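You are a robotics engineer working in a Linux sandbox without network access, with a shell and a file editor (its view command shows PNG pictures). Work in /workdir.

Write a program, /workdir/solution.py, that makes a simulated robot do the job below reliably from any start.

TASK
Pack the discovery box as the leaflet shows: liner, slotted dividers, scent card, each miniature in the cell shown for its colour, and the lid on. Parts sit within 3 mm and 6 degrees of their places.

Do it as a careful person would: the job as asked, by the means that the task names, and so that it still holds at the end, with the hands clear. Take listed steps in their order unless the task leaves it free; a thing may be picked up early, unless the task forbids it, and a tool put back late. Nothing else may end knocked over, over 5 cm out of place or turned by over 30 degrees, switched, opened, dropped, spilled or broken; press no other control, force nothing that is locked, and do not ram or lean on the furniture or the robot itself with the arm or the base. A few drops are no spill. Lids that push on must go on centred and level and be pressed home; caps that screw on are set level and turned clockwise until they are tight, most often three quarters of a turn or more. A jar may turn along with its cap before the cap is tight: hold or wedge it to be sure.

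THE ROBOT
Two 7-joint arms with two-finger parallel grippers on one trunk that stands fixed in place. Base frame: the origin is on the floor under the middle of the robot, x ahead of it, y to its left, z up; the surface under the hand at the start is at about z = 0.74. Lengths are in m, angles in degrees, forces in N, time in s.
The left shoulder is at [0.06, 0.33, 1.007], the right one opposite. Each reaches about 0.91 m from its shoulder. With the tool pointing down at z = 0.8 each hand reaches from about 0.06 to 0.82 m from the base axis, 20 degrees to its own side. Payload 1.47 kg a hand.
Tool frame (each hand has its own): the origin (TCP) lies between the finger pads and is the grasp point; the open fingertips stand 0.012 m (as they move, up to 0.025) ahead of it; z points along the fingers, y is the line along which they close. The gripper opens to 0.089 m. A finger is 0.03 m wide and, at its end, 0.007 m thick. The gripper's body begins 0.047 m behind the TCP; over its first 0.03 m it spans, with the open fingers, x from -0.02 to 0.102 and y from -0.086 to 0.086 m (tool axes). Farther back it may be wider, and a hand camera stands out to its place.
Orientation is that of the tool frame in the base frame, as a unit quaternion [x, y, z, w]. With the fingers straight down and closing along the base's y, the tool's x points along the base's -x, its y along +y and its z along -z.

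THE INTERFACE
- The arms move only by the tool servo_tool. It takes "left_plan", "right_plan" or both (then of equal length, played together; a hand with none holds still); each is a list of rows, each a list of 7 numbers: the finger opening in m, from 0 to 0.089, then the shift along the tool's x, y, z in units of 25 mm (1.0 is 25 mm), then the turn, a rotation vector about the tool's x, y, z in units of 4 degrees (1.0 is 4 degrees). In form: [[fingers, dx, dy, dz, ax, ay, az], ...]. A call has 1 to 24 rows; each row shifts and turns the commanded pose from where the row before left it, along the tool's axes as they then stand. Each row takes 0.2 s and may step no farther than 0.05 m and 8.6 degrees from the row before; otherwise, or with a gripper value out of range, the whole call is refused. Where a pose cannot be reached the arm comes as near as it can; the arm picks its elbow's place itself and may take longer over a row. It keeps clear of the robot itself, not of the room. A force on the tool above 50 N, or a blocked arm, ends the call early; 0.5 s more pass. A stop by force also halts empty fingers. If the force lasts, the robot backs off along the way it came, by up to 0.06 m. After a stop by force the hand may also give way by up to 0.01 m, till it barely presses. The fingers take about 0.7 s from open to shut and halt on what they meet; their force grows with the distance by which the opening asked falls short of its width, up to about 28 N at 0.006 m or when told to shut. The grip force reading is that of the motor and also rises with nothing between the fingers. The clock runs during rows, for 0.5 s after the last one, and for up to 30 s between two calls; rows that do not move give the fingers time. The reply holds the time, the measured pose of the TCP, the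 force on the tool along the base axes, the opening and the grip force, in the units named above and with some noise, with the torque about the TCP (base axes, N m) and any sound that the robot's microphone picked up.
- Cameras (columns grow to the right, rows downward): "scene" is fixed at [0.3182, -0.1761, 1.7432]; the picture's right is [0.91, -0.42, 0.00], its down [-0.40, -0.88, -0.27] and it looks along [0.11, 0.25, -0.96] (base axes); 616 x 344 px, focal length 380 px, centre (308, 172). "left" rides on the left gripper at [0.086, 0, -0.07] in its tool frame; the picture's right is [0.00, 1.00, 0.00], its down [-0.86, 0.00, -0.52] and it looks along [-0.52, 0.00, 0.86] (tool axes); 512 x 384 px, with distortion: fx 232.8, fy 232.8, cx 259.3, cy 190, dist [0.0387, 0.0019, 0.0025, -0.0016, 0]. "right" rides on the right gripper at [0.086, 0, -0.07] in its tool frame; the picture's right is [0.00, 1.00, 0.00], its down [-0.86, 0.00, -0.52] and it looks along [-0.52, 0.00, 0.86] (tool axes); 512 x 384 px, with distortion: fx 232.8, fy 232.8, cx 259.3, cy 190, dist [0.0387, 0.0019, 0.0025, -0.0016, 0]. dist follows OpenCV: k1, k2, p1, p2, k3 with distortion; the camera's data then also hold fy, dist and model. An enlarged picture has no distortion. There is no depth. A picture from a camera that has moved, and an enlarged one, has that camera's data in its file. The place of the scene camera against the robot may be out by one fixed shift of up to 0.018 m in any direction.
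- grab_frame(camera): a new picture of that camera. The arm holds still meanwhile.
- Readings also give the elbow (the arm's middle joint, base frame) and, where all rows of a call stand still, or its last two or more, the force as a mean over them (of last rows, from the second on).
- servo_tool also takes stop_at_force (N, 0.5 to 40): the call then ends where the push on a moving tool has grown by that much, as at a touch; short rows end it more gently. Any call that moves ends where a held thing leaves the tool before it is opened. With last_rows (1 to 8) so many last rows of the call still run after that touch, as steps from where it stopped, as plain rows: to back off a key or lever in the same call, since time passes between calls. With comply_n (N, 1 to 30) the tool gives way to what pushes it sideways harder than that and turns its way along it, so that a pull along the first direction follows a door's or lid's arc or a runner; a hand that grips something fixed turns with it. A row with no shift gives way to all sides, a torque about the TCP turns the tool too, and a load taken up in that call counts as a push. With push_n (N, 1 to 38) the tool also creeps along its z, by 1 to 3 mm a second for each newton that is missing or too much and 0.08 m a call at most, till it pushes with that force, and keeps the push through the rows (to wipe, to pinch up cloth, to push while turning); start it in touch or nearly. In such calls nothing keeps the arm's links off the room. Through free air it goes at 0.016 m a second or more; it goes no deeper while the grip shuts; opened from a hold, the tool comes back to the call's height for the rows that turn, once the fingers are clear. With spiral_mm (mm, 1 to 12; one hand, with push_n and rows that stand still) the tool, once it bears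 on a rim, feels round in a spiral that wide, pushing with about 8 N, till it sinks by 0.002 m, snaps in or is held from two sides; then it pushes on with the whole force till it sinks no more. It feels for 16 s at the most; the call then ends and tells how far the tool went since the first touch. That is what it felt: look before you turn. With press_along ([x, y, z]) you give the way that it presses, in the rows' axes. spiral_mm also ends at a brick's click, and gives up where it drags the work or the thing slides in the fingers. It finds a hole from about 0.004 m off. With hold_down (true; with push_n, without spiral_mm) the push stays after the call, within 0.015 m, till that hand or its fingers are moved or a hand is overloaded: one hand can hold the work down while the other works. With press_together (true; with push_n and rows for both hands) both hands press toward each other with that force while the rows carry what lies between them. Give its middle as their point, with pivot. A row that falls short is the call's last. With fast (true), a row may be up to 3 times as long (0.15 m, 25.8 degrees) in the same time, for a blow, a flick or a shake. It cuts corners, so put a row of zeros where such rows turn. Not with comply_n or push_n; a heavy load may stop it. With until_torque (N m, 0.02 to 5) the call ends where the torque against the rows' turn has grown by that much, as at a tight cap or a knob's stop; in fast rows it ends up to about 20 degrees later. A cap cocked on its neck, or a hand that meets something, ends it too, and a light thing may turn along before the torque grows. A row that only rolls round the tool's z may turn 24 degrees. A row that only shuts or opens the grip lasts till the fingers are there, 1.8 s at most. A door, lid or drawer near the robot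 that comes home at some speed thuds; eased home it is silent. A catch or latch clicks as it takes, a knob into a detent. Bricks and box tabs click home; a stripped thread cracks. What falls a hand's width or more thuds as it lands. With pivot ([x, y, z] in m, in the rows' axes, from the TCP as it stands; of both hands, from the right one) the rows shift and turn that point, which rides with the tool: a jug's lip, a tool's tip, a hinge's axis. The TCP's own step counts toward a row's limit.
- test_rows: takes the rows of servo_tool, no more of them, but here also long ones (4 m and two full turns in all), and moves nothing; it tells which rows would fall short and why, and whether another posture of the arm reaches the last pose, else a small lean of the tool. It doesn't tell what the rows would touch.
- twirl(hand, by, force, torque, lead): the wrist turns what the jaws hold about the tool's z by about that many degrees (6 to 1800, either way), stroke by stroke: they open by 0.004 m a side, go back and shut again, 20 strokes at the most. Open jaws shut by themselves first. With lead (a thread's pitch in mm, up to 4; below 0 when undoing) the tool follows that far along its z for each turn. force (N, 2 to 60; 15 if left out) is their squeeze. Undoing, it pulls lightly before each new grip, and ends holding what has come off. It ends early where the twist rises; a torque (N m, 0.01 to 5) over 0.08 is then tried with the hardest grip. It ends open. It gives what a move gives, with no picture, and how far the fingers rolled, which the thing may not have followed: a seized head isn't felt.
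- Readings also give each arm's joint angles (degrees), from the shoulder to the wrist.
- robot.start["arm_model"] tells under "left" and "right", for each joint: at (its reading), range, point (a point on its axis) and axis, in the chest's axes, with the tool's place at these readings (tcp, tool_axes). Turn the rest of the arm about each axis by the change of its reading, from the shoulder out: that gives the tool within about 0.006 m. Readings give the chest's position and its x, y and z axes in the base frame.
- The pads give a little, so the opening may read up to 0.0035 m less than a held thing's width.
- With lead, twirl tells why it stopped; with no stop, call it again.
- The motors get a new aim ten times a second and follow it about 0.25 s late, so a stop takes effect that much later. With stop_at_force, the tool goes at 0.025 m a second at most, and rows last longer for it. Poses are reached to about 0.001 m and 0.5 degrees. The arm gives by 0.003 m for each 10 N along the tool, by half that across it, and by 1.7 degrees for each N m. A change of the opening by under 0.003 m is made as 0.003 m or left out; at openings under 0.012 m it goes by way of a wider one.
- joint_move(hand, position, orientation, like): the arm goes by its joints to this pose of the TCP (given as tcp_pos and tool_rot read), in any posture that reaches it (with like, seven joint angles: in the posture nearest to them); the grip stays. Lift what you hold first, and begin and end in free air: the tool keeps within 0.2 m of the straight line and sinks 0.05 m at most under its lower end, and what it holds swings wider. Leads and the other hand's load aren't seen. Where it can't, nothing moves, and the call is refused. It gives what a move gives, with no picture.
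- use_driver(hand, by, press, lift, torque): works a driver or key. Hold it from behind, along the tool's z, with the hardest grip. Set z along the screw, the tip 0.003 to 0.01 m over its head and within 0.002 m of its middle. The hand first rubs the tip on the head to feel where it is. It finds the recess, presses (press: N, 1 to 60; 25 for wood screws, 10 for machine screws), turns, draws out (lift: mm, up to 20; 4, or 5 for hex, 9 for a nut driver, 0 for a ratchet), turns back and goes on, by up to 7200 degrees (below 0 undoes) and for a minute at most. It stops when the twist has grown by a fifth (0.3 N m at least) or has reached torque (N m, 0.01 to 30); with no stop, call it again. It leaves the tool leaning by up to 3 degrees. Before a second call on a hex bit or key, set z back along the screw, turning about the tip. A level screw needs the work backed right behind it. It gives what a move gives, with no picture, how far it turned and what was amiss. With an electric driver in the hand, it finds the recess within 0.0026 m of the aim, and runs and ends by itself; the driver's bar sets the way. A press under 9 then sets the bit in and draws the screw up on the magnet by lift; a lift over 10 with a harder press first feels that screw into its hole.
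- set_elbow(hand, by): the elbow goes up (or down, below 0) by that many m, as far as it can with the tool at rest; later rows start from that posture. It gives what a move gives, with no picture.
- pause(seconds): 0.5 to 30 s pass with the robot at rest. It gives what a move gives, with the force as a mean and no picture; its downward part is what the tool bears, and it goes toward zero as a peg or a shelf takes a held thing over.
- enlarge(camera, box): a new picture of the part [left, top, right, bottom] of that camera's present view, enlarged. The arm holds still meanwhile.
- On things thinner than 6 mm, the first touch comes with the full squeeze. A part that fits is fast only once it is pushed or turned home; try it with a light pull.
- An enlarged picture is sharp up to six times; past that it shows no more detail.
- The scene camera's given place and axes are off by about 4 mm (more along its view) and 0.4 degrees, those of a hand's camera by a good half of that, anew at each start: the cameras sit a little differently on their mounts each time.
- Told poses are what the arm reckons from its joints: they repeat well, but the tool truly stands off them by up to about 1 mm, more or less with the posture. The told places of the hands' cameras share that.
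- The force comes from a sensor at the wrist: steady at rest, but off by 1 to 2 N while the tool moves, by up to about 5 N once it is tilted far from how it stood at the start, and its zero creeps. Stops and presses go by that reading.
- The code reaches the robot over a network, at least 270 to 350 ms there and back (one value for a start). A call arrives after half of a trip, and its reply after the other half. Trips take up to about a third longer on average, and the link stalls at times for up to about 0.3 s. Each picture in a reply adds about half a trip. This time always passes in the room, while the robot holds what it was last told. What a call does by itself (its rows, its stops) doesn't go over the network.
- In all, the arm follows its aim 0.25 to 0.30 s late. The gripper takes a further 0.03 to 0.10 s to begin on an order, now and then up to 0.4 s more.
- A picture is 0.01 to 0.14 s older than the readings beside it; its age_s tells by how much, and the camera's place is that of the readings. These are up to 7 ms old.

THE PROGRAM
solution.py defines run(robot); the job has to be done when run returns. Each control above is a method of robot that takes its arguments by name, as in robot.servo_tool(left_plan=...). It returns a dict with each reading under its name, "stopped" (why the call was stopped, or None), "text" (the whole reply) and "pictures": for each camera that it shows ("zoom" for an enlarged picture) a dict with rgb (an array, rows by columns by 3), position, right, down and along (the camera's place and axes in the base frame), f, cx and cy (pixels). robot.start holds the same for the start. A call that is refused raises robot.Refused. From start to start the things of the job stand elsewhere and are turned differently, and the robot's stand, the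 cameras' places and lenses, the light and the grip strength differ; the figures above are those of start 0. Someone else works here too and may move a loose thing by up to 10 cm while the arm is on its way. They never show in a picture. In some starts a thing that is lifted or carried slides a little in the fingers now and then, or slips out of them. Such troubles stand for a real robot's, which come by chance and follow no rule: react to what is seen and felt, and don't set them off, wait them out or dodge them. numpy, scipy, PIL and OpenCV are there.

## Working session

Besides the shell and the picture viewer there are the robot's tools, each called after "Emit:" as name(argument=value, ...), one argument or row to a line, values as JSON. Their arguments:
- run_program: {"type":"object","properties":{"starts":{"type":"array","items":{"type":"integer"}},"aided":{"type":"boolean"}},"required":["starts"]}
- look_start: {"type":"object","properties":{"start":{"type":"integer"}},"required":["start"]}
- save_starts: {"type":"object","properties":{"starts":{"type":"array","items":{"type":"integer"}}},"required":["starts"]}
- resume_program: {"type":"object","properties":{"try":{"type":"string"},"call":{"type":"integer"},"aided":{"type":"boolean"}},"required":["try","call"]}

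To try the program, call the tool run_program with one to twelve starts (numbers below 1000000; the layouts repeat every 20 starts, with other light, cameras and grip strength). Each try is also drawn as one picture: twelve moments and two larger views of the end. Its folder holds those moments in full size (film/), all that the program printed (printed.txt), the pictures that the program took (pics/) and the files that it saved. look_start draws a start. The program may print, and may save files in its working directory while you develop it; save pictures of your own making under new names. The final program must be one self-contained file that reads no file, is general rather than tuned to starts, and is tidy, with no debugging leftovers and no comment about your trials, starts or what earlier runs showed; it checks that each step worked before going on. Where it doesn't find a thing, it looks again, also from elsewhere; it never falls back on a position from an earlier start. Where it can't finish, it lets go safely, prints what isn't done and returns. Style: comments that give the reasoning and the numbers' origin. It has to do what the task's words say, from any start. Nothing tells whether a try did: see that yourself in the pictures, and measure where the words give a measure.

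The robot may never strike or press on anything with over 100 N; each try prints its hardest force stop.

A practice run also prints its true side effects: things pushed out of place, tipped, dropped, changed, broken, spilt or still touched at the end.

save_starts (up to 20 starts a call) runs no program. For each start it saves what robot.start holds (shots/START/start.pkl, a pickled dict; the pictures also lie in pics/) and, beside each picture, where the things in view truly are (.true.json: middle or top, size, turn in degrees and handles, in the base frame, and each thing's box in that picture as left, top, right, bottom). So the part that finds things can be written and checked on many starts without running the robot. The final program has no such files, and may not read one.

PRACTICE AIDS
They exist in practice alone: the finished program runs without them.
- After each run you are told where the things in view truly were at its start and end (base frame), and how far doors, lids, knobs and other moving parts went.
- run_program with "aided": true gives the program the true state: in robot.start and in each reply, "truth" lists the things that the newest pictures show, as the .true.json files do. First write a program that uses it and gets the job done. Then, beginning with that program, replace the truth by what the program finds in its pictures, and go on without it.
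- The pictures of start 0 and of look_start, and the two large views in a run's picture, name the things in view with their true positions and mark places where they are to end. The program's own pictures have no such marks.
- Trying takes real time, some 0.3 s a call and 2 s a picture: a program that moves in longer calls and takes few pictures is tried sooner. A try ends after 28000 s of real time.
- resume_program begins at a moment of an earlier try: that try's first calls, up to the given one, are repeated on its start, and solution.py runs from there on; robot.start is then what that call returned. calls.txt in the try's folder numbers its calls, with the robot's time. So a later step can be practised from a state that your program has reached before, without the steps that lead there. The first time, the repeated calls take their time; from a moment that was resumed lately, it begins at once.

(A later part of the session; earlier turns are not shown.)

Emit:
run_program(
  starts=[1301,1304,1305,1306,1315,1316,1317,1319,1302,1309,1312,1314],
)

```text
start 1301: the program ran to its end; ended at 1108 s after 423 calls; force stops 0; side effects: none; picture: runs/088_start1301/film.png
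truly, at the start (base frame, m): discovery box middle [0.516, 0.072, 0.757], turned 101.0 degrees; grooved liner middle [0.543, 0.333, 0.76], turned 63.0 degrees; black divider middle [0.257, 0.246, 0.77], turned -65.0 degrees; yellow divider middle [0.312, 0.271, 0.77], turned -65.0 degrees; black divider middle [0.284, 0.258, 0.77], turned -65.0 degrees; yellow divider middle [0.339, 0.283, 0.77], turned -65.0 degrees; scent card middle [0.366, 0.296, 0.773], turned -65.0 degrees; red miniature middle [0.562, -0.103, 0.768], turned 88.0 degrees; orange miniature middle [0.504, -0.285, 0.768], turned 114.0 degrees; yellow miniature middle [0.385, 0.057, 0.77], turned 172.0 degrees; green miniature middle [0.673, -0.271, 0.768], turned -170.0 degrees; teal miniature middle [0.451, 0.184, 0.768], turned -36.0 degrees; blue miniature middle [0.275, -0.308, 0.768], turned 76.0 degrees; purple miniature middle [0.563, -0.04, 0.769], turned -28.0 degrees; pink miniature middle [0.47, -0.217, 0.768], turned -32.0 degrees; white miniature middle [0.347, -0.288, 0.768], turned -36.0 degrees
truly, at the end (base frame, m): discovery box middle [0.517, 0.073, 0.757], turned 102.0 degrees; grooved liner middle [0.518, 0.074, 0.766], turned 102.0 degrees; black divider middle [0.504, 0.071, 0.764], turned -78.0 degrees; yellow divider middle [0.517, 0.09, 0.764], turned 12.0 degrees; black divider middle [0.536, 0.078, 0.764], turned -78.0 degrees; yellow divider middle [0.524, 0.058, 0.764], turned 12.0 degrees; scent card middle [0.466, 0.063, 0.775], turned -78.0 degrees; teal miniature middle [0.52, 0.074, 0.774], turned 13.0 degrees; ribboned lid middle [0.518, 0.074, 0.801], turned 102.0 degrees; marine feed bottle middle [0.475, 0.505, 0.795], turned -90.0 degrees; tube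 connector middle [0.344, 0.497, 0.746], turned 0.0 degrees; tube connector middle [0.27, 0.493, 0.746], turned 0.0 degrees; divider rack middle [0.315, 0.272, 0.751], turned -67.0 degrees; tube connector middle [0.307, 0.515, 0.746], turned 0.0 degrees; tube connector middle [0.381, 0.509, 0.746], turned 0.0 degrees; violet feed bottle middle [0.475, 0.585, 0.795], turned -90.0 degrees
Trouble: the fingers missed the liner.
The box is packed and closed.

start 1304: the program ran to its end; ended at 1131 s after 448 calls; force stops 0; side effects: none; picture: runs/088_start1304/film.png
truly, at the start (base frame, m): discovery box middle [0.539, 0.045, 0.757], turned 169.0 degrees; grooved liner middle [0.651, 0.252, 0.76], turned 175.0 degrees; black divider middle [0.397, 0.238, 0.77], turned -77.0 degrees; yellow divider middle [0.455, 0.252, 0.77], turned -77.0 degrees; black divider middle [0.426, 0.245, 0.77], turned -77.0 degrees; yellow divider middle [0.484, 0.259, 0.77], turned -77.0 degrees; scent card middle [0.514, 0.265, 0.773], turned -77.0 degrees; red miniature middle [0.663, -0.308, 0.768], turned -174.0 degrees; orange miniature middle [0.441, -0.105, 0.769], turned -42.0 degrees; yellow miniature middle [0.37, -0.087, 0.768], turned -114.0 degrees; green miniature middle [0.474, -0.213, 0.768], turned -113.0 degrees; teal miniature middle [0.585, -0.365, 0.768], turned -100.0 degrees; blue miniature middle [0.827, -0.319, 0.768], turned 74.0 degrees; purple miniature middle [0.364, 0.042, 0.768], turned -35.0 degrees; pink miniature middle [0.623, -0.169, 0.768], turned 41.0 degrees; white miniature middle [0.533, -0.19, 0.768], turned -148.0 degrees
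truly, at the end (base frame, m): discovery box middle [0.54, 0.046, 0.757], turned 169.0 degrees; grooved liner middle [0.541, 0.046, 0.766], turned -11.0 degrees; black divider middle [0.543, 0.059, 0.764], turned -11.0 degrees; yellow divider middle [0.556, 0.04, 0.764], turned -101.0 degrees; black divider middle [0.537, 0.026, 0.764], turned -11.0 degrees; yellow divider middle [0.524, 0.046, 0.764], turned -101.0 degrees; scent card middle [0.551, 0.097, 0.775], turned -11.0 degrees; red miniature middle [0.515, 0.081, 0.774], turned -101.0 degrees; orange miniature middle [0.546, 0.076, 0.774], turned -12.0 degrees; yellow miniature middle [0.579, 0.069, 0.774], turned -12.0 degrees; green miniature middle [0.508, 0.049, 0.774], turned -10.0 degrees; teal miniature middle [0.541, 0.043, 0.774], turned -11.0 degrees; blue miniature middle [0.572, 0.037, 0.774], turned 168.0 degrees; purple miniature middle [0.502, 0.017, 0.774], turned -11.0 degrees; pink miniature middle [0.534, 0.01, 0.774], turned 80.0 degrees; white miniature middle [0.567, 0.005, 0.774], turned 169.0 degrees
Trouble: the right hand did not arrive (192 mm short).
The box is packed and closed.

start 1305: the program ran to its end; ended at 1102 s after 421 calls; force stops 0; side effects: none; picture: runs/088_start1305/film.png
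truly, at the start (base frame, m): discovery box middle [0.58, 0.019, 0.757], turned 0.0 degrees; grooved liner middle [0.629, 0.227, 0.761], turned 48.0 degrees; black divider middle [0.364, 0.312, 0.77], turned -99.0 degrees; yellow divider middle [0.424, 0.302, 0.77], turned -99.0 degrees; black divider middle [0.394, 0.307, 0.77], turned -99.0 degrees; yellow divider middle [0.453, 0.298, 0.77], turned -99.0 degrees; scent card middle [0.483, 0.293, 0.773], turned -99.0 degrees; red miniature middle [0.643, -0.112, 0.768], turned 61.0 degrees; orange miniature middle [0.575, -0.302, 0.768], turned 151.0 degrees; yellow miniature middle [0.374, 0.0, 0.768], turned 83.0 degrees; green miniature middle [0.708, 0.087, 0.768], turned -135.0 degrees; teal miniature middle [0.509, -0.202, 0.768], turned 170.0 degrees; blue miniature middle [0.567, -0.359, 0.768], turned 44.0 degrees; purple miniature middle [0.503, 0.146, 0.77], turned -46.0 degrees; pink miniature middle [0.388, -0.062, 0.768], turned 5.0 degrees; white miniature middle [0.484, -0.03, 0.77], turned 8.0 degrees
truly, at the end (base frame, m): discovery box middle [0.581, 0.018, 0.757], turned 0.0 degrees; grooved liner middle [0.581, 0.018, 0.766], turned 1.0 degrees; black divider middle [0.581, 0.032, 0.764], turned 0.0 degrees; yellow divider middle [0.597, 0.015, 0.764], turned 91.0 degrees; black divider middle [0.581, -0.001, 0.764], turned 1.0 degrees; yellow divider middle [0.565, 0.015, 0.764], turned 90.0 degrees; scent card middle [0.581, 0.071, 0.775], turned -179.0 degrees; red miniature middle [0.549, 0.048, 0.774], turned 91.0 degrees; orange miniature middle [0.581, 0.048, 0.774], turned -89.0 degrees; yellow miniature middle [0.614, 0.048, 0.774], turned 1.0 degrees; green miniature middle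 [0.548, 0.016, 0.774], turned -90.0 degrees; purple miniature middle [0.548, -0.018, 0.774], turned 1.0 degrees; white miniature middle [0.615, -0.017, 0.774], turned 0.0 degrees; ribboned lid middle [0.581, 0.019, 0.801], turned 0.0 degrees; tube connector middle [0.37, 0.493, 0.746], turned 0.0 degrees; divider rack middle [0.424, 0.302, 0.751], turned -98.0 degrees
The box is packed and closed.

start 1306: the program ran to its end; ended at 1145 s after 443 calls; force stops 0; side effects: none; picture: runs/088_start1306/film.png
truly, at the start (base frame, m): discovery box middle [0.594, 0.088, 0.757], turned 90.0 degrees; grooved liner middle [0.636, 0.358, 0.76], turned -3.0 degrees; black divider middle [0.394, 0.328, 0.77], turned -81.0 degrees; yellow divider middle [0.454, 0.338, 0.77], turned -81.0 degrees; black divider middle [0.424, 0.333, 0.77], turned -81.0 degrees; yellow divider middle [0.483, 0.342, 0.77], turned -81.0 degrees; scent card middle [0.513, 0.347, 0.773], turned -81.0 degrees; red miniature middle [0.677, -0.201, 0.768], turned -3.0 degrees; orange miniature middle [0.769, -0.263, 0.768], turned -139.0 degrees; yellow miniature middle [0.654, -0.07, 0.768], turned 9.0 degrees; green miniature middle [0.601, -0.106, 0.768], turned -23.0 degrees; teal miniature middle [0.885, -0.141, 0.768], turned -30.0 degrees; blue miniature middle [0.406, 0.095, 0.768], turned -27.0 degrees; purple miniature middle [0.585, -0.263, 0.768], turned 150.0 degrees; pink miniature middle [0.414, 0.188, 0.768], turned 159.0 degrees; white miniature middle [0.42, 0.01, 0.768], turned -176.0 degrees
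truly, at the end (base frame, m): discovery box middle [0.595, 0.087, 0.757], turned 91.0 degrees; grooved liner middle [0.594, 0.087, 0.766], turned 91.0 degrees; black divider middle [0.581, 0.086, 0.764], turned -89.0 degrees; blue miniature middle [0.597, 0.12, 0.774], turned -1.0 degrees; pink miniature middle [0.63, 0.087, 0.774], turned -179.0 degrees; ribboned lid middle [0.595, 0.086, 0.801], turned -89.0 degrees; divider rack middle [0.453, 0.338, 0.751], turned -82.0 degrees; tube connector middle [0.42, 0.543, 0.746], turned 0.0 degrees; tube connector middle [0.457, 0.565, 0.746], turned 0.0 degrees; tube connector middle [0.494, 0.547, 0.746], turned 0.0 degrees; tube connector middle [0.531, 0.559, 0.746], turned 0.0 degrees; marine feed bottle middle [0.625, 0.555, 0.795], turned -90.0 degrees
Trouble: the fingers missed the red miniature.
The box is packed and closed.

start 1315: the program ran to its end; ended at 1040 s after 420 calls; force stops 0; side effects: none; picture: runs/088_start1315/film.png
truly, at the start (base frame, m): discovery box middle [0.534, -0.142, 0.757], turned 158.0 degrees; grooved liner middle [0.692, 0.238, 0.76], turned 95.0 degrees; black divider middle [0.369, 0.231, 0.77], turned -96.0 degrees; yellow divider middle [0.429, 0.225, 0.77], turned -96.0 degrees; black divider middle [0.399, 0.228, 0.77], turned -96.0 degrees; yellow divider middle [0.459, 0.221, 0.77], turned -96.0 degrees; scent card middle [0.488, 0.218, 0.773], turned -96.0 degrees; red miniature middle [0.485, 0.035, 0.77], turned 132.0 degrees; orange miniature middle [0.567, -0.474, 0.768], turned 99.0 degrees; yellow miniature middle [0.574, -0.292, 0.768], turned 63.0 degrees; green miniature middle [0.543, -0.409, 0.768], turned 82.0 degrees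; teal miniature middle [0.332, -0.06, 0.768], turned 117.0 degrees; blue miniature middle [0.356, -0.134, 0.768], turned -27.0 degrees; purple miniature middle [0.468, -0.321, 0.768], turned 76.0 degrees; pink miniature middle [0.385, 0.087, 0.768], turned 169.0 degrees; white miniature middle [0.744, -0.352, 0.768], turned 144.0 degrees
truly, at the end (base frame, m): discovery box middle [0.535, -0.142, 0.757], turned 159.0 degrees; grooved liner middle [0.535, -0.141, 0.766], turned -21.0 degrees; black divider middle [0.54, -0.128, 0.764], turned -21.0 degrees; yellow divider middle [0.549, -0.15, 0.764], turned -112.0 degrees; black divider middle [0.528, -0.159, 0.764], turned -21.0 degrees; yellow divider middle [0.519, -0.138, 0.764], turned -111.0 degrees; scent card middle [0.555, -0.091, 0.775], turned -21.0 degrees; red miniature middle [0.516, -0.101, 0.774], turned 160.0 degrees; yellow miniature middle [0.578, -0.124, 0.774], turned 159.0 degrees; green miniature middle [0.504, -0.132, 0.774], turned 160.0 degrees; teal miniature middle [0.534, -0.144, 0.774], turned 69.0 degrees; blue miniature middle [0.565, -0.155, 0.774], turned -111.0 degrees; purple miniature middle [0.491, -0.162, 0.774], turned 70.0 degrees; pink miniature middle [0.522, -0.174, 0.774], turned 69.0 degrees; white miniature middle [0.552, -0.185, 0.774], turned 159.0 degrees; ribboned lid middle [0.536, -0.141, 0.801], turned 159.0 degrees
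The box is packed and closed.

start 1316: the program ran to its end; ended at 999 s after 406 calls; force stops 0; side effects: none; picture: runs/088_start1316/film.png
truly, at the start (base frame, m): discovery box middle [0.494, -0.008, 0.757], turned 112.0 degrees; grooved liner middle [0.653, 0.211, 0.76], turned -174.0 degrees; black divider middle [0.44, 0.189, 0.77], turned -85.0 degrees; yellow divider middle [0.5, 0.194, 0.77], turned -85.0 degrees; black divider middle [0.47, 0.192, 0.77], turned -85.0 degrees; yellow divider middle [0.53, 0.197, 0.77], turned -85.0 degrees; scent card middle [0.56, 0.2, 0.773], turned -85.0 degrees; red miniature middle [0.606, -0.293, 0.768], turned 67.0 degrees; orange miniature middle [0.701, -0.356, 0.768], turned 1.0 degrees; yellow miniature middle [0.646, 0.085, 0.768], turned 54.0 degrees; green miniature middle [0.568, -0.131, 0.77], turned -8.0 degrees; teal miniature middle [0.581, -0.455, 0.768], turned 137.0 degrees; blue miniature middle [0.607, -0.038, 0.77], turned -170.0 degrees; purple miniature middle [0.404, -0.381, 0.768], turned 106.0 degrees; pink miniature middle [0.761, -0.371, 0.768], turned 123.0 degrees; white miniature middle [0.545, -0.317, 0.768], turned 97.0 degrees
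truly, at the end (base frame, m): discovery box middle [0.495, -0.008, 0.757], turned 112.0 degrees; grooved liner middle [0.495, -0.008, 0.766], turned -67.0 degrees; black divider middle [0.507, -0.003, 0.764], turned -68.0 degrees; yellow divider middle [0.498, -0.025, 0.764], turned 22.0 degrees; black divider middle [0.477, -0.016, 0.763], turned -67.0 degrees; yellow divider middle [0.486, 0.006, 0.764], turned 23.0 degrees; scent card middle [0.543, 0.012, 0.776], turned -67.0 degrees; red miniature middle [0.51, 0.034, 0.774], turned 112.0 degrees; orange miniature middle [0.523, 0.003, 0.774], turned 22.0 degrees; yellow miniature middle [0.535, -0.027, 0.775], turned 112.0 degrees; green miniature middle [0.479, 0.022, 0.773], turned 21.0 degrees; teal miniature middle [0.492, -0.01, 0.774], turned -158.0 degrees; blue miniature middle [0.504, -0.039, 0.774], turned -158.0 degrees; purple miniature middle [0.448, 0.009, 0.773], turned 113.0 degrees; pink miniature middle [0.461, -0.023, 0.773], turned 113.0 degrees; white miniature middle [0.474, -0.052, 0.773], turned 112.0 degrees
The box is packed and closed.

start 1317: the program ran to its end; ended at 1151 s after 451 calls; force stops 0; side effects: none; picture: runs/088_start1317/film.png
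truly, at the start (base frame, m): discovery box middle [0.522, 0.139, 0.757], turned 9.0 degrees; grooved liner middle [0.593, 0.313, 0.76], turned 173.0 degrees; black divider middle [0.378, 0.328, 0.77], turned -86.0 degrees; yellow divider middle [0.437, 0.331, 0.77], turned -86.0 degrees; black divider middle [0.407, 0.329, 0.77], turned -86.0 degrees; yellow divider middle [0.467, 0.333, 0.77], turned -86.0 degrees; scent card middle [0.497, 0.335, 0.773], turned -86.0 degrees; red miniature middle [0.627, -0.197, 0.768], turned 153.0 degrees; orange miniature middle [0.701, 0.14, 0.768], turned -78.0 degrees; yellow miniature middle [0.365, 0.171, 0.768], turned -40.0 degrees; green miniature middle [0.594, -0.037, 0.77], turned -74.0 degrees; teal miniature middle [0.586, -0.325, 0.768], turned 91.0 degrees; blue miniature middle [0.416, -0.261, 0.768], turned 77.0 degrees; purple miniature middle [0.406, -0.316, 0.768], turned 103.0 degrees; pink miniature middle [0.674, -0.063, 0.768], turned -3.0 degrees; white miniature middle [0.531, -0.305, 0.768], turned -130.0 degrees
truly, at the end (base frame, m): discovery box middle [0.522, 0.139, 0.757], turned 9.0 degrees; grooved liner middle [0.523, 0.139, 0.766], turned 9.0 degrees; black divider middle [0.521, 0.153, 0.764], turned 9.0 degrees; yellow divider middle [0.539, 0.139, 0.764], turned -81.0 degrees; black divider middle [0.526, 0.12, 0.764], turned 9.0 degrees; yellow divider middle [0.507, 0.134, 0.764], turned -80.0 degrees; scent card middle [0.514, 0.19, 0.775], turned 10.0 degrees; red miniature middle [0.486, 0.163, 0.774], turned -81.0 degrees; orange miniature middle [0.518, 0.169, 0.774], turned -78.0 degrees; yellow miniature middle [0.551, 0.174, 0.774], turned -81.0 degrees; green miniature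 middle [0.491, 0.131, 0.774], turned 11.0 degrees; teal miniature middle [0.523, 0.137, 0.774], turned -170.0 degrees; blue miniature middle [0.556, 0.142, 0.774], turned 99.0 degrees; purple miniature middle [0.496, 0.099, 0.774], turned 101.0 degrees; pink miniature middle [0.529, 0.104, 0.774], turned 10.0 degrees; white miniature middle [0.562, 0.108, 0.774], turned -79.0 degrees
Trouble: the teal miniature slipped out of the fingers.
The box is packed and closed.

start 1319: the program ran to its end; ended at 1002 s after 404 calls; force stops 0; side effects: none; picture: runs/088_start1319/film.png
truly, at the start (base frame, m): discovery box middle [0.377, 0.122, 0.757], turned 130.0 degrees; grooved liner middle [0.605, 0.323, 0.76], turned 132.0 degrees; black divider middle [0.338, 0.302, 0.77], turned -78.0 degrees; yellow divider middle [0.397, 0.315, 0.77], turned -78.0 degrees; black divider middle [0.368, 0.309, 0.77], turned -78.0 degrees; yellow divider middle [0.426, 0.321, 0.77], turned -78.0 degrees; scent card middle [0.456, 0.328, 0.773], turned -78.0 degrees; red miniature middle [0.346, -0.099, 0.768], turned 48.0 degrees; orange miniature middle [0.569, -0.107, 0.768], turned 34.0 degrees; yellow miniature middle [0.45, -0.136, 0.768], turned -24.0 degrees; green miniature middle [0.648, -0.053, 0.768], turned 41.0 degrees; teal miniature middle [0.509, -0.131, 0.768], turned -66.0 degrees; blue miniature middle [0.717, -0.275, 0.768], turned 139.0 degrees; purple miniature middle [0.581, 0.13, 0.77], turned 13.0 degrees; pink miniature middle [0.557, -0.208, 0.768], turned -106.0 degrees; white miniature middle [0.539, 0.068, 0.77], turned 173.0 degrees
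truly, at the end (base frame, m): discovery box middle [0.378, 0.121, 0.756], turned 130.0 degrees; grooved liner middle [0.378, 0.121, 0.765], turned -50.0 degrees; black divider middle [0.388, 0.129, 0.764], turned -50.0 degrees; yellow divider middle [0.386, 0.107, 0.764], turned 40.0 degrees; black divider middle [0.363, 0.108, 0.763], turned -50.0 degrees; yellow divider middle [0.365, 0.132, 0.763], turned 40.0 degrees; scent card middle [0.418, 0.154, 0.775], turned -50.0 degrees; red miniature middle [0.38, 0.165, 0.774], turned 131.0 degrees; orange miniature middle [0.401, 0.14, 0.774], turned 39.0 degrees; yellow miniature middle [0.422, 0.115, 0.774], turned -53.0 degrees; green miniature middle [0.354, 0.145, 0.773], turned 40.0 degrees; teal miniature middle [0.375, 0.119, 0.773], turned -50.0 degrees; blue miniature middle [0.396, 0.094, 0.774], turned 131.0 degrees; purple miniature middle [0.329, 0.123, 0.773], turned -51.0 degrees; pink miniature middle [0.35, 0.098, 0.773], turned -49.0 degrees; white miniature middle [0.371, 0.072, 0.773], turned 131.0 degrees
The box is packed and closed.

start 1302: the program ran to its end; ended at 1503 s after 514 calls; force stops 0; side effects: none; picture: runs/088_start1302/film.png
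truly, at the start (base frame, m): discovery box middle [0.672, 0.069, 0.757], turned -47.0 degrees; grooved liner middle [0.681, 0.294, 0.76], turned 178.0 degrees; black divider middle [0.387, 0.3, 0.77], turned -94.0 degrees; yellow divider middle [0.447, 0.297, 0.77], turned -94.0 degrees; black divider middle [0.417, 0.298, 0.77], turned -94.0 degrees; yellow divider middle [0.477, 0.295, 0.77], turned -94.0 degrees; scent card middle [0.507, 0.293, 0.773], turned -94.0 degrees; red miniature middle [0.881, -0.165, 0.768], turned -71.0 degrees; orange miniature middle [0.403, -0.234, 0.768], turned -30.0 degrees; yellow miniature middle [0.462, -0.003, 0.768], turned -49.0 degrees; green miniature middle [0.678, -0.338, 0.768], turned 115.0 degrees; teal miniature middle [0.456, -0.142, 0.768], turned -1.0 degrees; blue miniature middle [0.576, -0.359, 0.768], turned 50.0 degrees; purple miniature middle [0.648, -0.136, 0.768], turned -104.0 degrees; pink miniature middle [0.403, -0.122, 0.768], turned -165.0 degrees; white miniature middle [0.562, -0.265, 0.768], turned -18.0 degrees
truly, at the end (base frame, m): discovery box middle [0.673, 0.07, 0.757], turned -47.0 degrees; grooved liner middle [0.673, 0.07, 0.766], turned 133.0 degrees; black divider middle [0.663, 0.061, 0.764], turned -46.0 degrees; yellow divider middle [0.664, 0.084, 0.764], turned 43.0 degrees; black divider middle [0.687, 0.083, 0.764], turned -46.0 degrees; yellow divider middle [0.687, 0.06, 0.764], turned 44.0 degrees; scent card middle [0.635, 0.034, 0.775], turned -47.0 degrees; red miniature middle [0.674, 0.026, 0.774], turned 43.0 degrees; orange miniature middle [0.651, 0.048, 0.774], turned 44.0 degrees; yellow miniature middle [0.628, 0.073, 0.774], turned 45.0 degrees;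 green miniature middle [0.698, 0.048, 0.774], turned 133.0 degrees; teal miniature middle [0.675, 0.072, 0.774], turned 43.0 degrees; blue miniature middle [0.653, 0.095, 0.774], turned 132.0 degrees; purple miniature middle [0.422, -0.231, 0.768], turned -90.0 degrees; pink miniature middle [0.403, -0.122, 0.768], turned -165.0 degrees; white miniature middle [0.562, -0.265, 0.768], turned -18.0 degrees
Trouble: the blue miniature slipped out of the fingers.
Trouble: the blue miniature slipped out of the fingers.
Trouble: the purple miniature slipped out of the fingers.
Trouble: the right hand did not arrive (52 mm short).
Trouble: the right hand did not arrive (94 mm short).
Trouble: the right hand did not arrive (94 mm short).
Trouble: the right hand did not arrive (92 mm short).
Trouble: the right hand did not arrive (94 mm short).
Trouble: the right hand did not arrive (95 mm short).
Trouble: the right hand did not arrive (94 mm short).
Not done: the purple miniature could not be packed. Not packed: purple miniature, pink miniature, white miniature, lid.
Trouble: the right hand did not arrive (94 mm short).
Trouble: the right hand did not arrive (95 mm short).

start 1309: the program ran to its end; ended at 1170 s after 455 calls; force stops 0; side effects: none; picture: runs/088_start1309/film.png
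truly, at the start (base frame, m): discovery box middle [0.663, 0.004, 0.757], turned -27.0 degrees; grooved liner middle [0.654, 0.281, 0.76], turned 134.0 degrees; black divider middle [0.389, 0.233, 0.77], turned -89.0 degrees; yellow divider middle [0.449, 0.234, 0.77], turned -89.0 degrees; black divider middle [0.419, 0.233, 0.77], turned -89.0 degrees; yellow divider middle [0.479, 0.234, 0.77], turned -89.0 degrees; scent card middle [0.509, 0.235, 0.773], turned -89.0 degrees; red miniature middle [0.569, 0.138, 0.77], turned 3.0 degrees; orange miniature middle [0.582, -0.354, 0.768], turned 149.0 degrees; yellow miniature middle [0.686, -0.132, 0.768], turned -7.0 degrees; green miniature middle [0.729, 0.141, 0.768], turned -165.0 degrees; teal miniature middle [0.459, -0.039, 0.768], turned 139.0 degrees; blue miniature middle [0.475, -0.259, 0.768], turned -23.0 degrees; purple miniature middle [0.428, 0.103, 0.768], turned 82.0 degrees; pink miniature middle [0.707, -0.279, 0.768], turned 63.0 degrees; white miniature middle [0.545, -0.057, 0.769], turned -175.0 degrees
truly, at the end (base frame, m): discovery box middle [0.663, 0.004, 0.757], turned -27.0 degrees; grooved liner middle [0.664, 0.005, 0.766], turned -27.0 degrees; black divider middle [0.67, 0.017, 0.764], turned -27.0 degrees; yellow divider middle [0.677, -0.006, 0.764], turned -118.0 degrees; black divider middle [0.655, -0.012, 0.764], turned -27.0 degrees; yellow divider middle [0.648, 0.009, 0.764], turned -117.0 degrees; scent card middle [0.687, 0.052, 0.775], turned -27.0 degrees; red miniature middle [0.648, 0.046, 0.774], turned 65.0 degrees; orange miniature middle [0.679, 0.031, 0.774], turned -117.0 degrees; yellow miniature middle [0.708, 0.017, 0.774], turned 63.0 degrees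; green miniature middle [0.634, 0.017, 0.774], turned -116.0 degrees; teal miniature middle [0.662, 0.002, 0.774], turned 153.0 degrees; blue miniature middle [0.693, -0.013, 0.774], turned 63.0 degrees; purple miniature middle [0.619, -0.012, 0.774], turned 63.0 degrees; pink miniature middle [0.648, -0.027, 0.774], turned 153.0 degrees; white miniature middle [0.677, -0.042, 0.774], turned -119.0 degrees
Trouble: the left hand did not arrive (161 mm short).
The box is packed and closed.

start 1312: the program ran to its end; ended at 1813 s after 661 calls; force stops 0; side effects: none; picture: runs/088_start1312/film.png
truly, at the start (base frame, m): discovery box middle [0.631, 0.295, 0.755], turned -56.0 degrees; grooved liner middle [0.383, 0.04, 0.761], turned 117.0 degrees; black divider middle [0.375, 0.32, 0.77], turned -112.0 degrees; yellow divider middle [0.431, 0.297, 0.77], turned -112.0 degrees; black divider middle [0.403, 0.309, 0.77], turned -112.0 degrees; yellow divider middle [0.459, 0.286, 0.77], turned -112.0 degrees; scent card middle [0.487, 0.275, 0.773], turned -112.0 degrees; red miniature middle [0.413, -0.334, 0.768], turned 95.0 degrees; orange miniature middle [0.681, -0.127, 0.768], turned -3.0 degrees; yellow miniature middle [0.581, -0.219, 0.768], turned 70.0 degrees; green miniature middle [0.773, -0.186, 0.768], turned 41.0 degrees; teal miniature middle [0.433, -0.274, 0.768], turned -92.0 degrees; blue miniature middle [0.586, -0.157, 0.768], turned -68.0 degrees; purple miniature middle [0.684, -0.026, 0.768], turned 130.0 degrees; pink miniature middle [0.689, -0.338, 0.768], turned -45.0 degrees; white miniature middle [0.633, -0.26, 0.768], turned 0.0 degrees
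truly, at the end (base frame, m): discovery box middle [0.634, 0.296, 0.755], turned -57.0 degrees; grooved liner middle [0.634, 0.296, 0.764], turned 124.0 degrees; black divider middle [0.622, 0.288, 0.762], turned -56.0 degrees; yellow divider middle [0.627, 0.311, 0.762], turned -146.0 degrees; black divider middle [0.65, 0.307, 0.762], turned 124.0 degrees; yellow divider middle [0.645, 0.284, 0.762], turned -146.0 degrees; scent card middle [0.59, 0.266, 0.773], turned 124.0 degrees; red miniature middle [0.627, 0.252, 0.772], turned -146.0 degrees; orange miniature middle [0.609, 0.279, 0.772], turned 124.0 degrees; ribboned lid middle [0.634, 0.296, 0.799], turned -56.0 degrees; divider rack middle [0.429, 0.298, 0.751], turned -111.0 degrees; marine feed bottle middle [0.575, 0.505, 0.795], turned -90.0 degrees; violet feed bottle middle [0.575, 0.585, 0.795], turned -90.0 degrees
Trouble: the first black divider slipped out of the fingers.
Trouble: the scent card slipped out of the fingers.
Trouble: the fingers missed the orange miniature.
The box is packed and closed.

start 1314: the program ran to its end; ended at 997 s after 403 calls; force stops 0; side effects: none; picture: runs/088_start1314/film.png
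truly, at the start (base frame, m): discovery box middle [0.539, 0.049, 0.757], turned -120.0 degrees; grooved liner middle [0.618, 0.267, 0.76], turned 82.0 degrees; black divider middle [0.392, 0.276, 0.77], turned -117.0 degrees; yellow divider middle [0.446, 0.249, 0.77], turned -117.0 degrees; black divider middle [0.419, 0.263, 0.77], turned -117.0 degrees; yellow divider middle [0.472, 0.235, 0.77], turned -117.0 degrees; scent card middle [0.499, 0.222, 0.773], turned -117.0 degrees; red miniature middle [0.583, -0.123, 0.768], turned -63.0 degrees; orange miniature middle [0.496, -0.209, 0.768], turned -19.0 degrees; yellow miniature middle [0.373, 0.12, 0.768], turned -54.0 degrees; green miniature middle [0.561, -0.178, 0.768], turned -173.0 degrees; teal miniature middle [0.343, -0.282, 0.768], turned 34.0 degrees; blue miniature middle [0.712, -0.269, 0.768], turned 157.0 degrees; purple miniature middle [0.341, 0.052, 0.768], turned 64.0 degrees; pink miniature middle [0.615, -0.196, 0.768], turned 76.0 degrees; white miniature middle [0.66, -0.397, 0.768], turned -156.0 degrees
truly, at the end (base frame, m): discovery box middle [0.538, 0.048, 0.757], turned -120.0 degrees; grooved liner middle [0.539, 0.048, 0.766], turned 60.0 degrees; black divider middle [0.527, 0.055, 0.764], turned -120.0 degrees; yellow divider middle [0.55, 0.06, 0.764], turned 150.0 degrees; yellow divider middle [0.533, 0.032, 0.764], turned 150.0 degrees; scent card middle [0.494, 0.074, 0.775], turned 60.0 degrees; ribboned lid middle [0.539, 0.048, 0.801], turned 60.0 degrees; tube connector middle [0.444, 0.447, 0.746], turned 0.0 degrees; tube connector middle [0.481, 0.459, 0.746], turned 0.0 degrees; divider rack middle [0.445, 0.249, 0.751], turned -117.0 degrees; marine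 feed bottle middle [0.575, 0.455, 0.795], turned -90.0 degrees; violet feed bottle middle [0.575, 0.535, 0.795], turned -90.0 degrees
The box is packed and closed.
```

```bash
cd /workdir; diff solution.py old/solution_088.py && echo same; tail -75 runs/088_start1302/calls.txt | cut -c1-160; ls runs/088_start1302/film; ls runs/088_start1302/pics | tail -20
```

```text
same
430 1234.4 s enlarge
431 1249.2 s servo_tool
432 1250.2 s servo_tool
433 1254.5 s joint_move
434 1260.8 s servo_tool
435 1262.8 s servo_tool
436 1265.8 s servo_tool
437 1267.1 s servo_tool
438 1269.0 s servo_tool
439 1270.9 s servo_tool
440 1276.8 s servo_tool
441 1277.8 s servo_tool
442 1282.7 s servo_tool
443 1283.0 s grab_frame
444 1288.9 s servo_tool
445 1292.2 s servo_tool
446 1292.5 s grab_frame
447 1298.3 s servo_tool
448 1300.4 s servo_tool
449 1300.7 s grab_frame
450 1305.8 s servo_tool
451 1310.7 s servo_tool
452 1311.0 s enlarge
453 1315.7 s servo_tool
454 1316.0 s enlarge
455 1321.1 s servo_tool
456 1326.0 s servo_tool
457 1326.3 s enlarge
458 1353.2 s servo_tool
459 1356.5 s servo_tool
460 1362.2 s servo_tool
461 1363.4 s servo_tool
462 1364.7 s servo_tool
463 1366.8 s servo_tool
464 1372.0 s servo_tool
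465 1373.7 s servo_tool
466 1375.2 s servo_tool
467 1376.6 s servo_tool
468 1382.7 s servo_tool
469 1388.5 s servo_tool
470 1390.8 s servo_tool
471 1396.5 s servo_tool
472 1402.1 s servo_tool
473 1407.8 s servo_tool
474 1411.3 s servo_tool
475 1413.2 s servo_tool
476 1416.5 s servo_tool
477 1419.9 s servo_tool
478 1421.7 s servo_tool
479 1425.0 s servo_tool
480 1428.4 s servo_tool
481 1430.2 s servo_tool
482 1433.5 s servo_tool
483 1437.0 s servo_tool
484 1438.8 s servo_tool
485 1442.1 s servo_tool
486 1445.5 s servo_tool
487 1447.3 s servo_tool
488 1450.6 s servo_tool
489 1454.0 s servo_tool
490 1455.8 s servo_tool
491 1459.1 s servo_tool
492 1462.5 s servo_tool
493 1464.3 s servo_tool
494 1467.6 s servo_tool
495 1471.0 s servo_tool
496 1472.8 s servo_tool
497 1475.9 s servo_tool
498 1479.3 s servo_tool
499 1485.0 s servo_tool
500 1488.6 s servo_tool
501 1489.9 s servo_tool
502 1491.3 s servo_tool
503 1495.0 s servo_tool
504 1502.4 s joint_move
00_0s.png
01_44s.png
02_101s.png
03_158s.png
04_224s.png
05_359s.png
06_509s.png
07_792s.png
08_929s.png
09_1091s.png
10_1353s.png
11_1503s.png
473_zoom.json
473_zoom.png
474_zoom.json
474_zoom.png
482_zoom.json
482_zoom.png
486_zoom.json
486_zoom.png
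500_right.json
500_right.png
503_right.json
503_right.png
506_right.json
506_right.png
509_zoom.json
509_zoom.png
511_zoom.json
511_zoom.png
514_zoom.json
514_zoom.png
```

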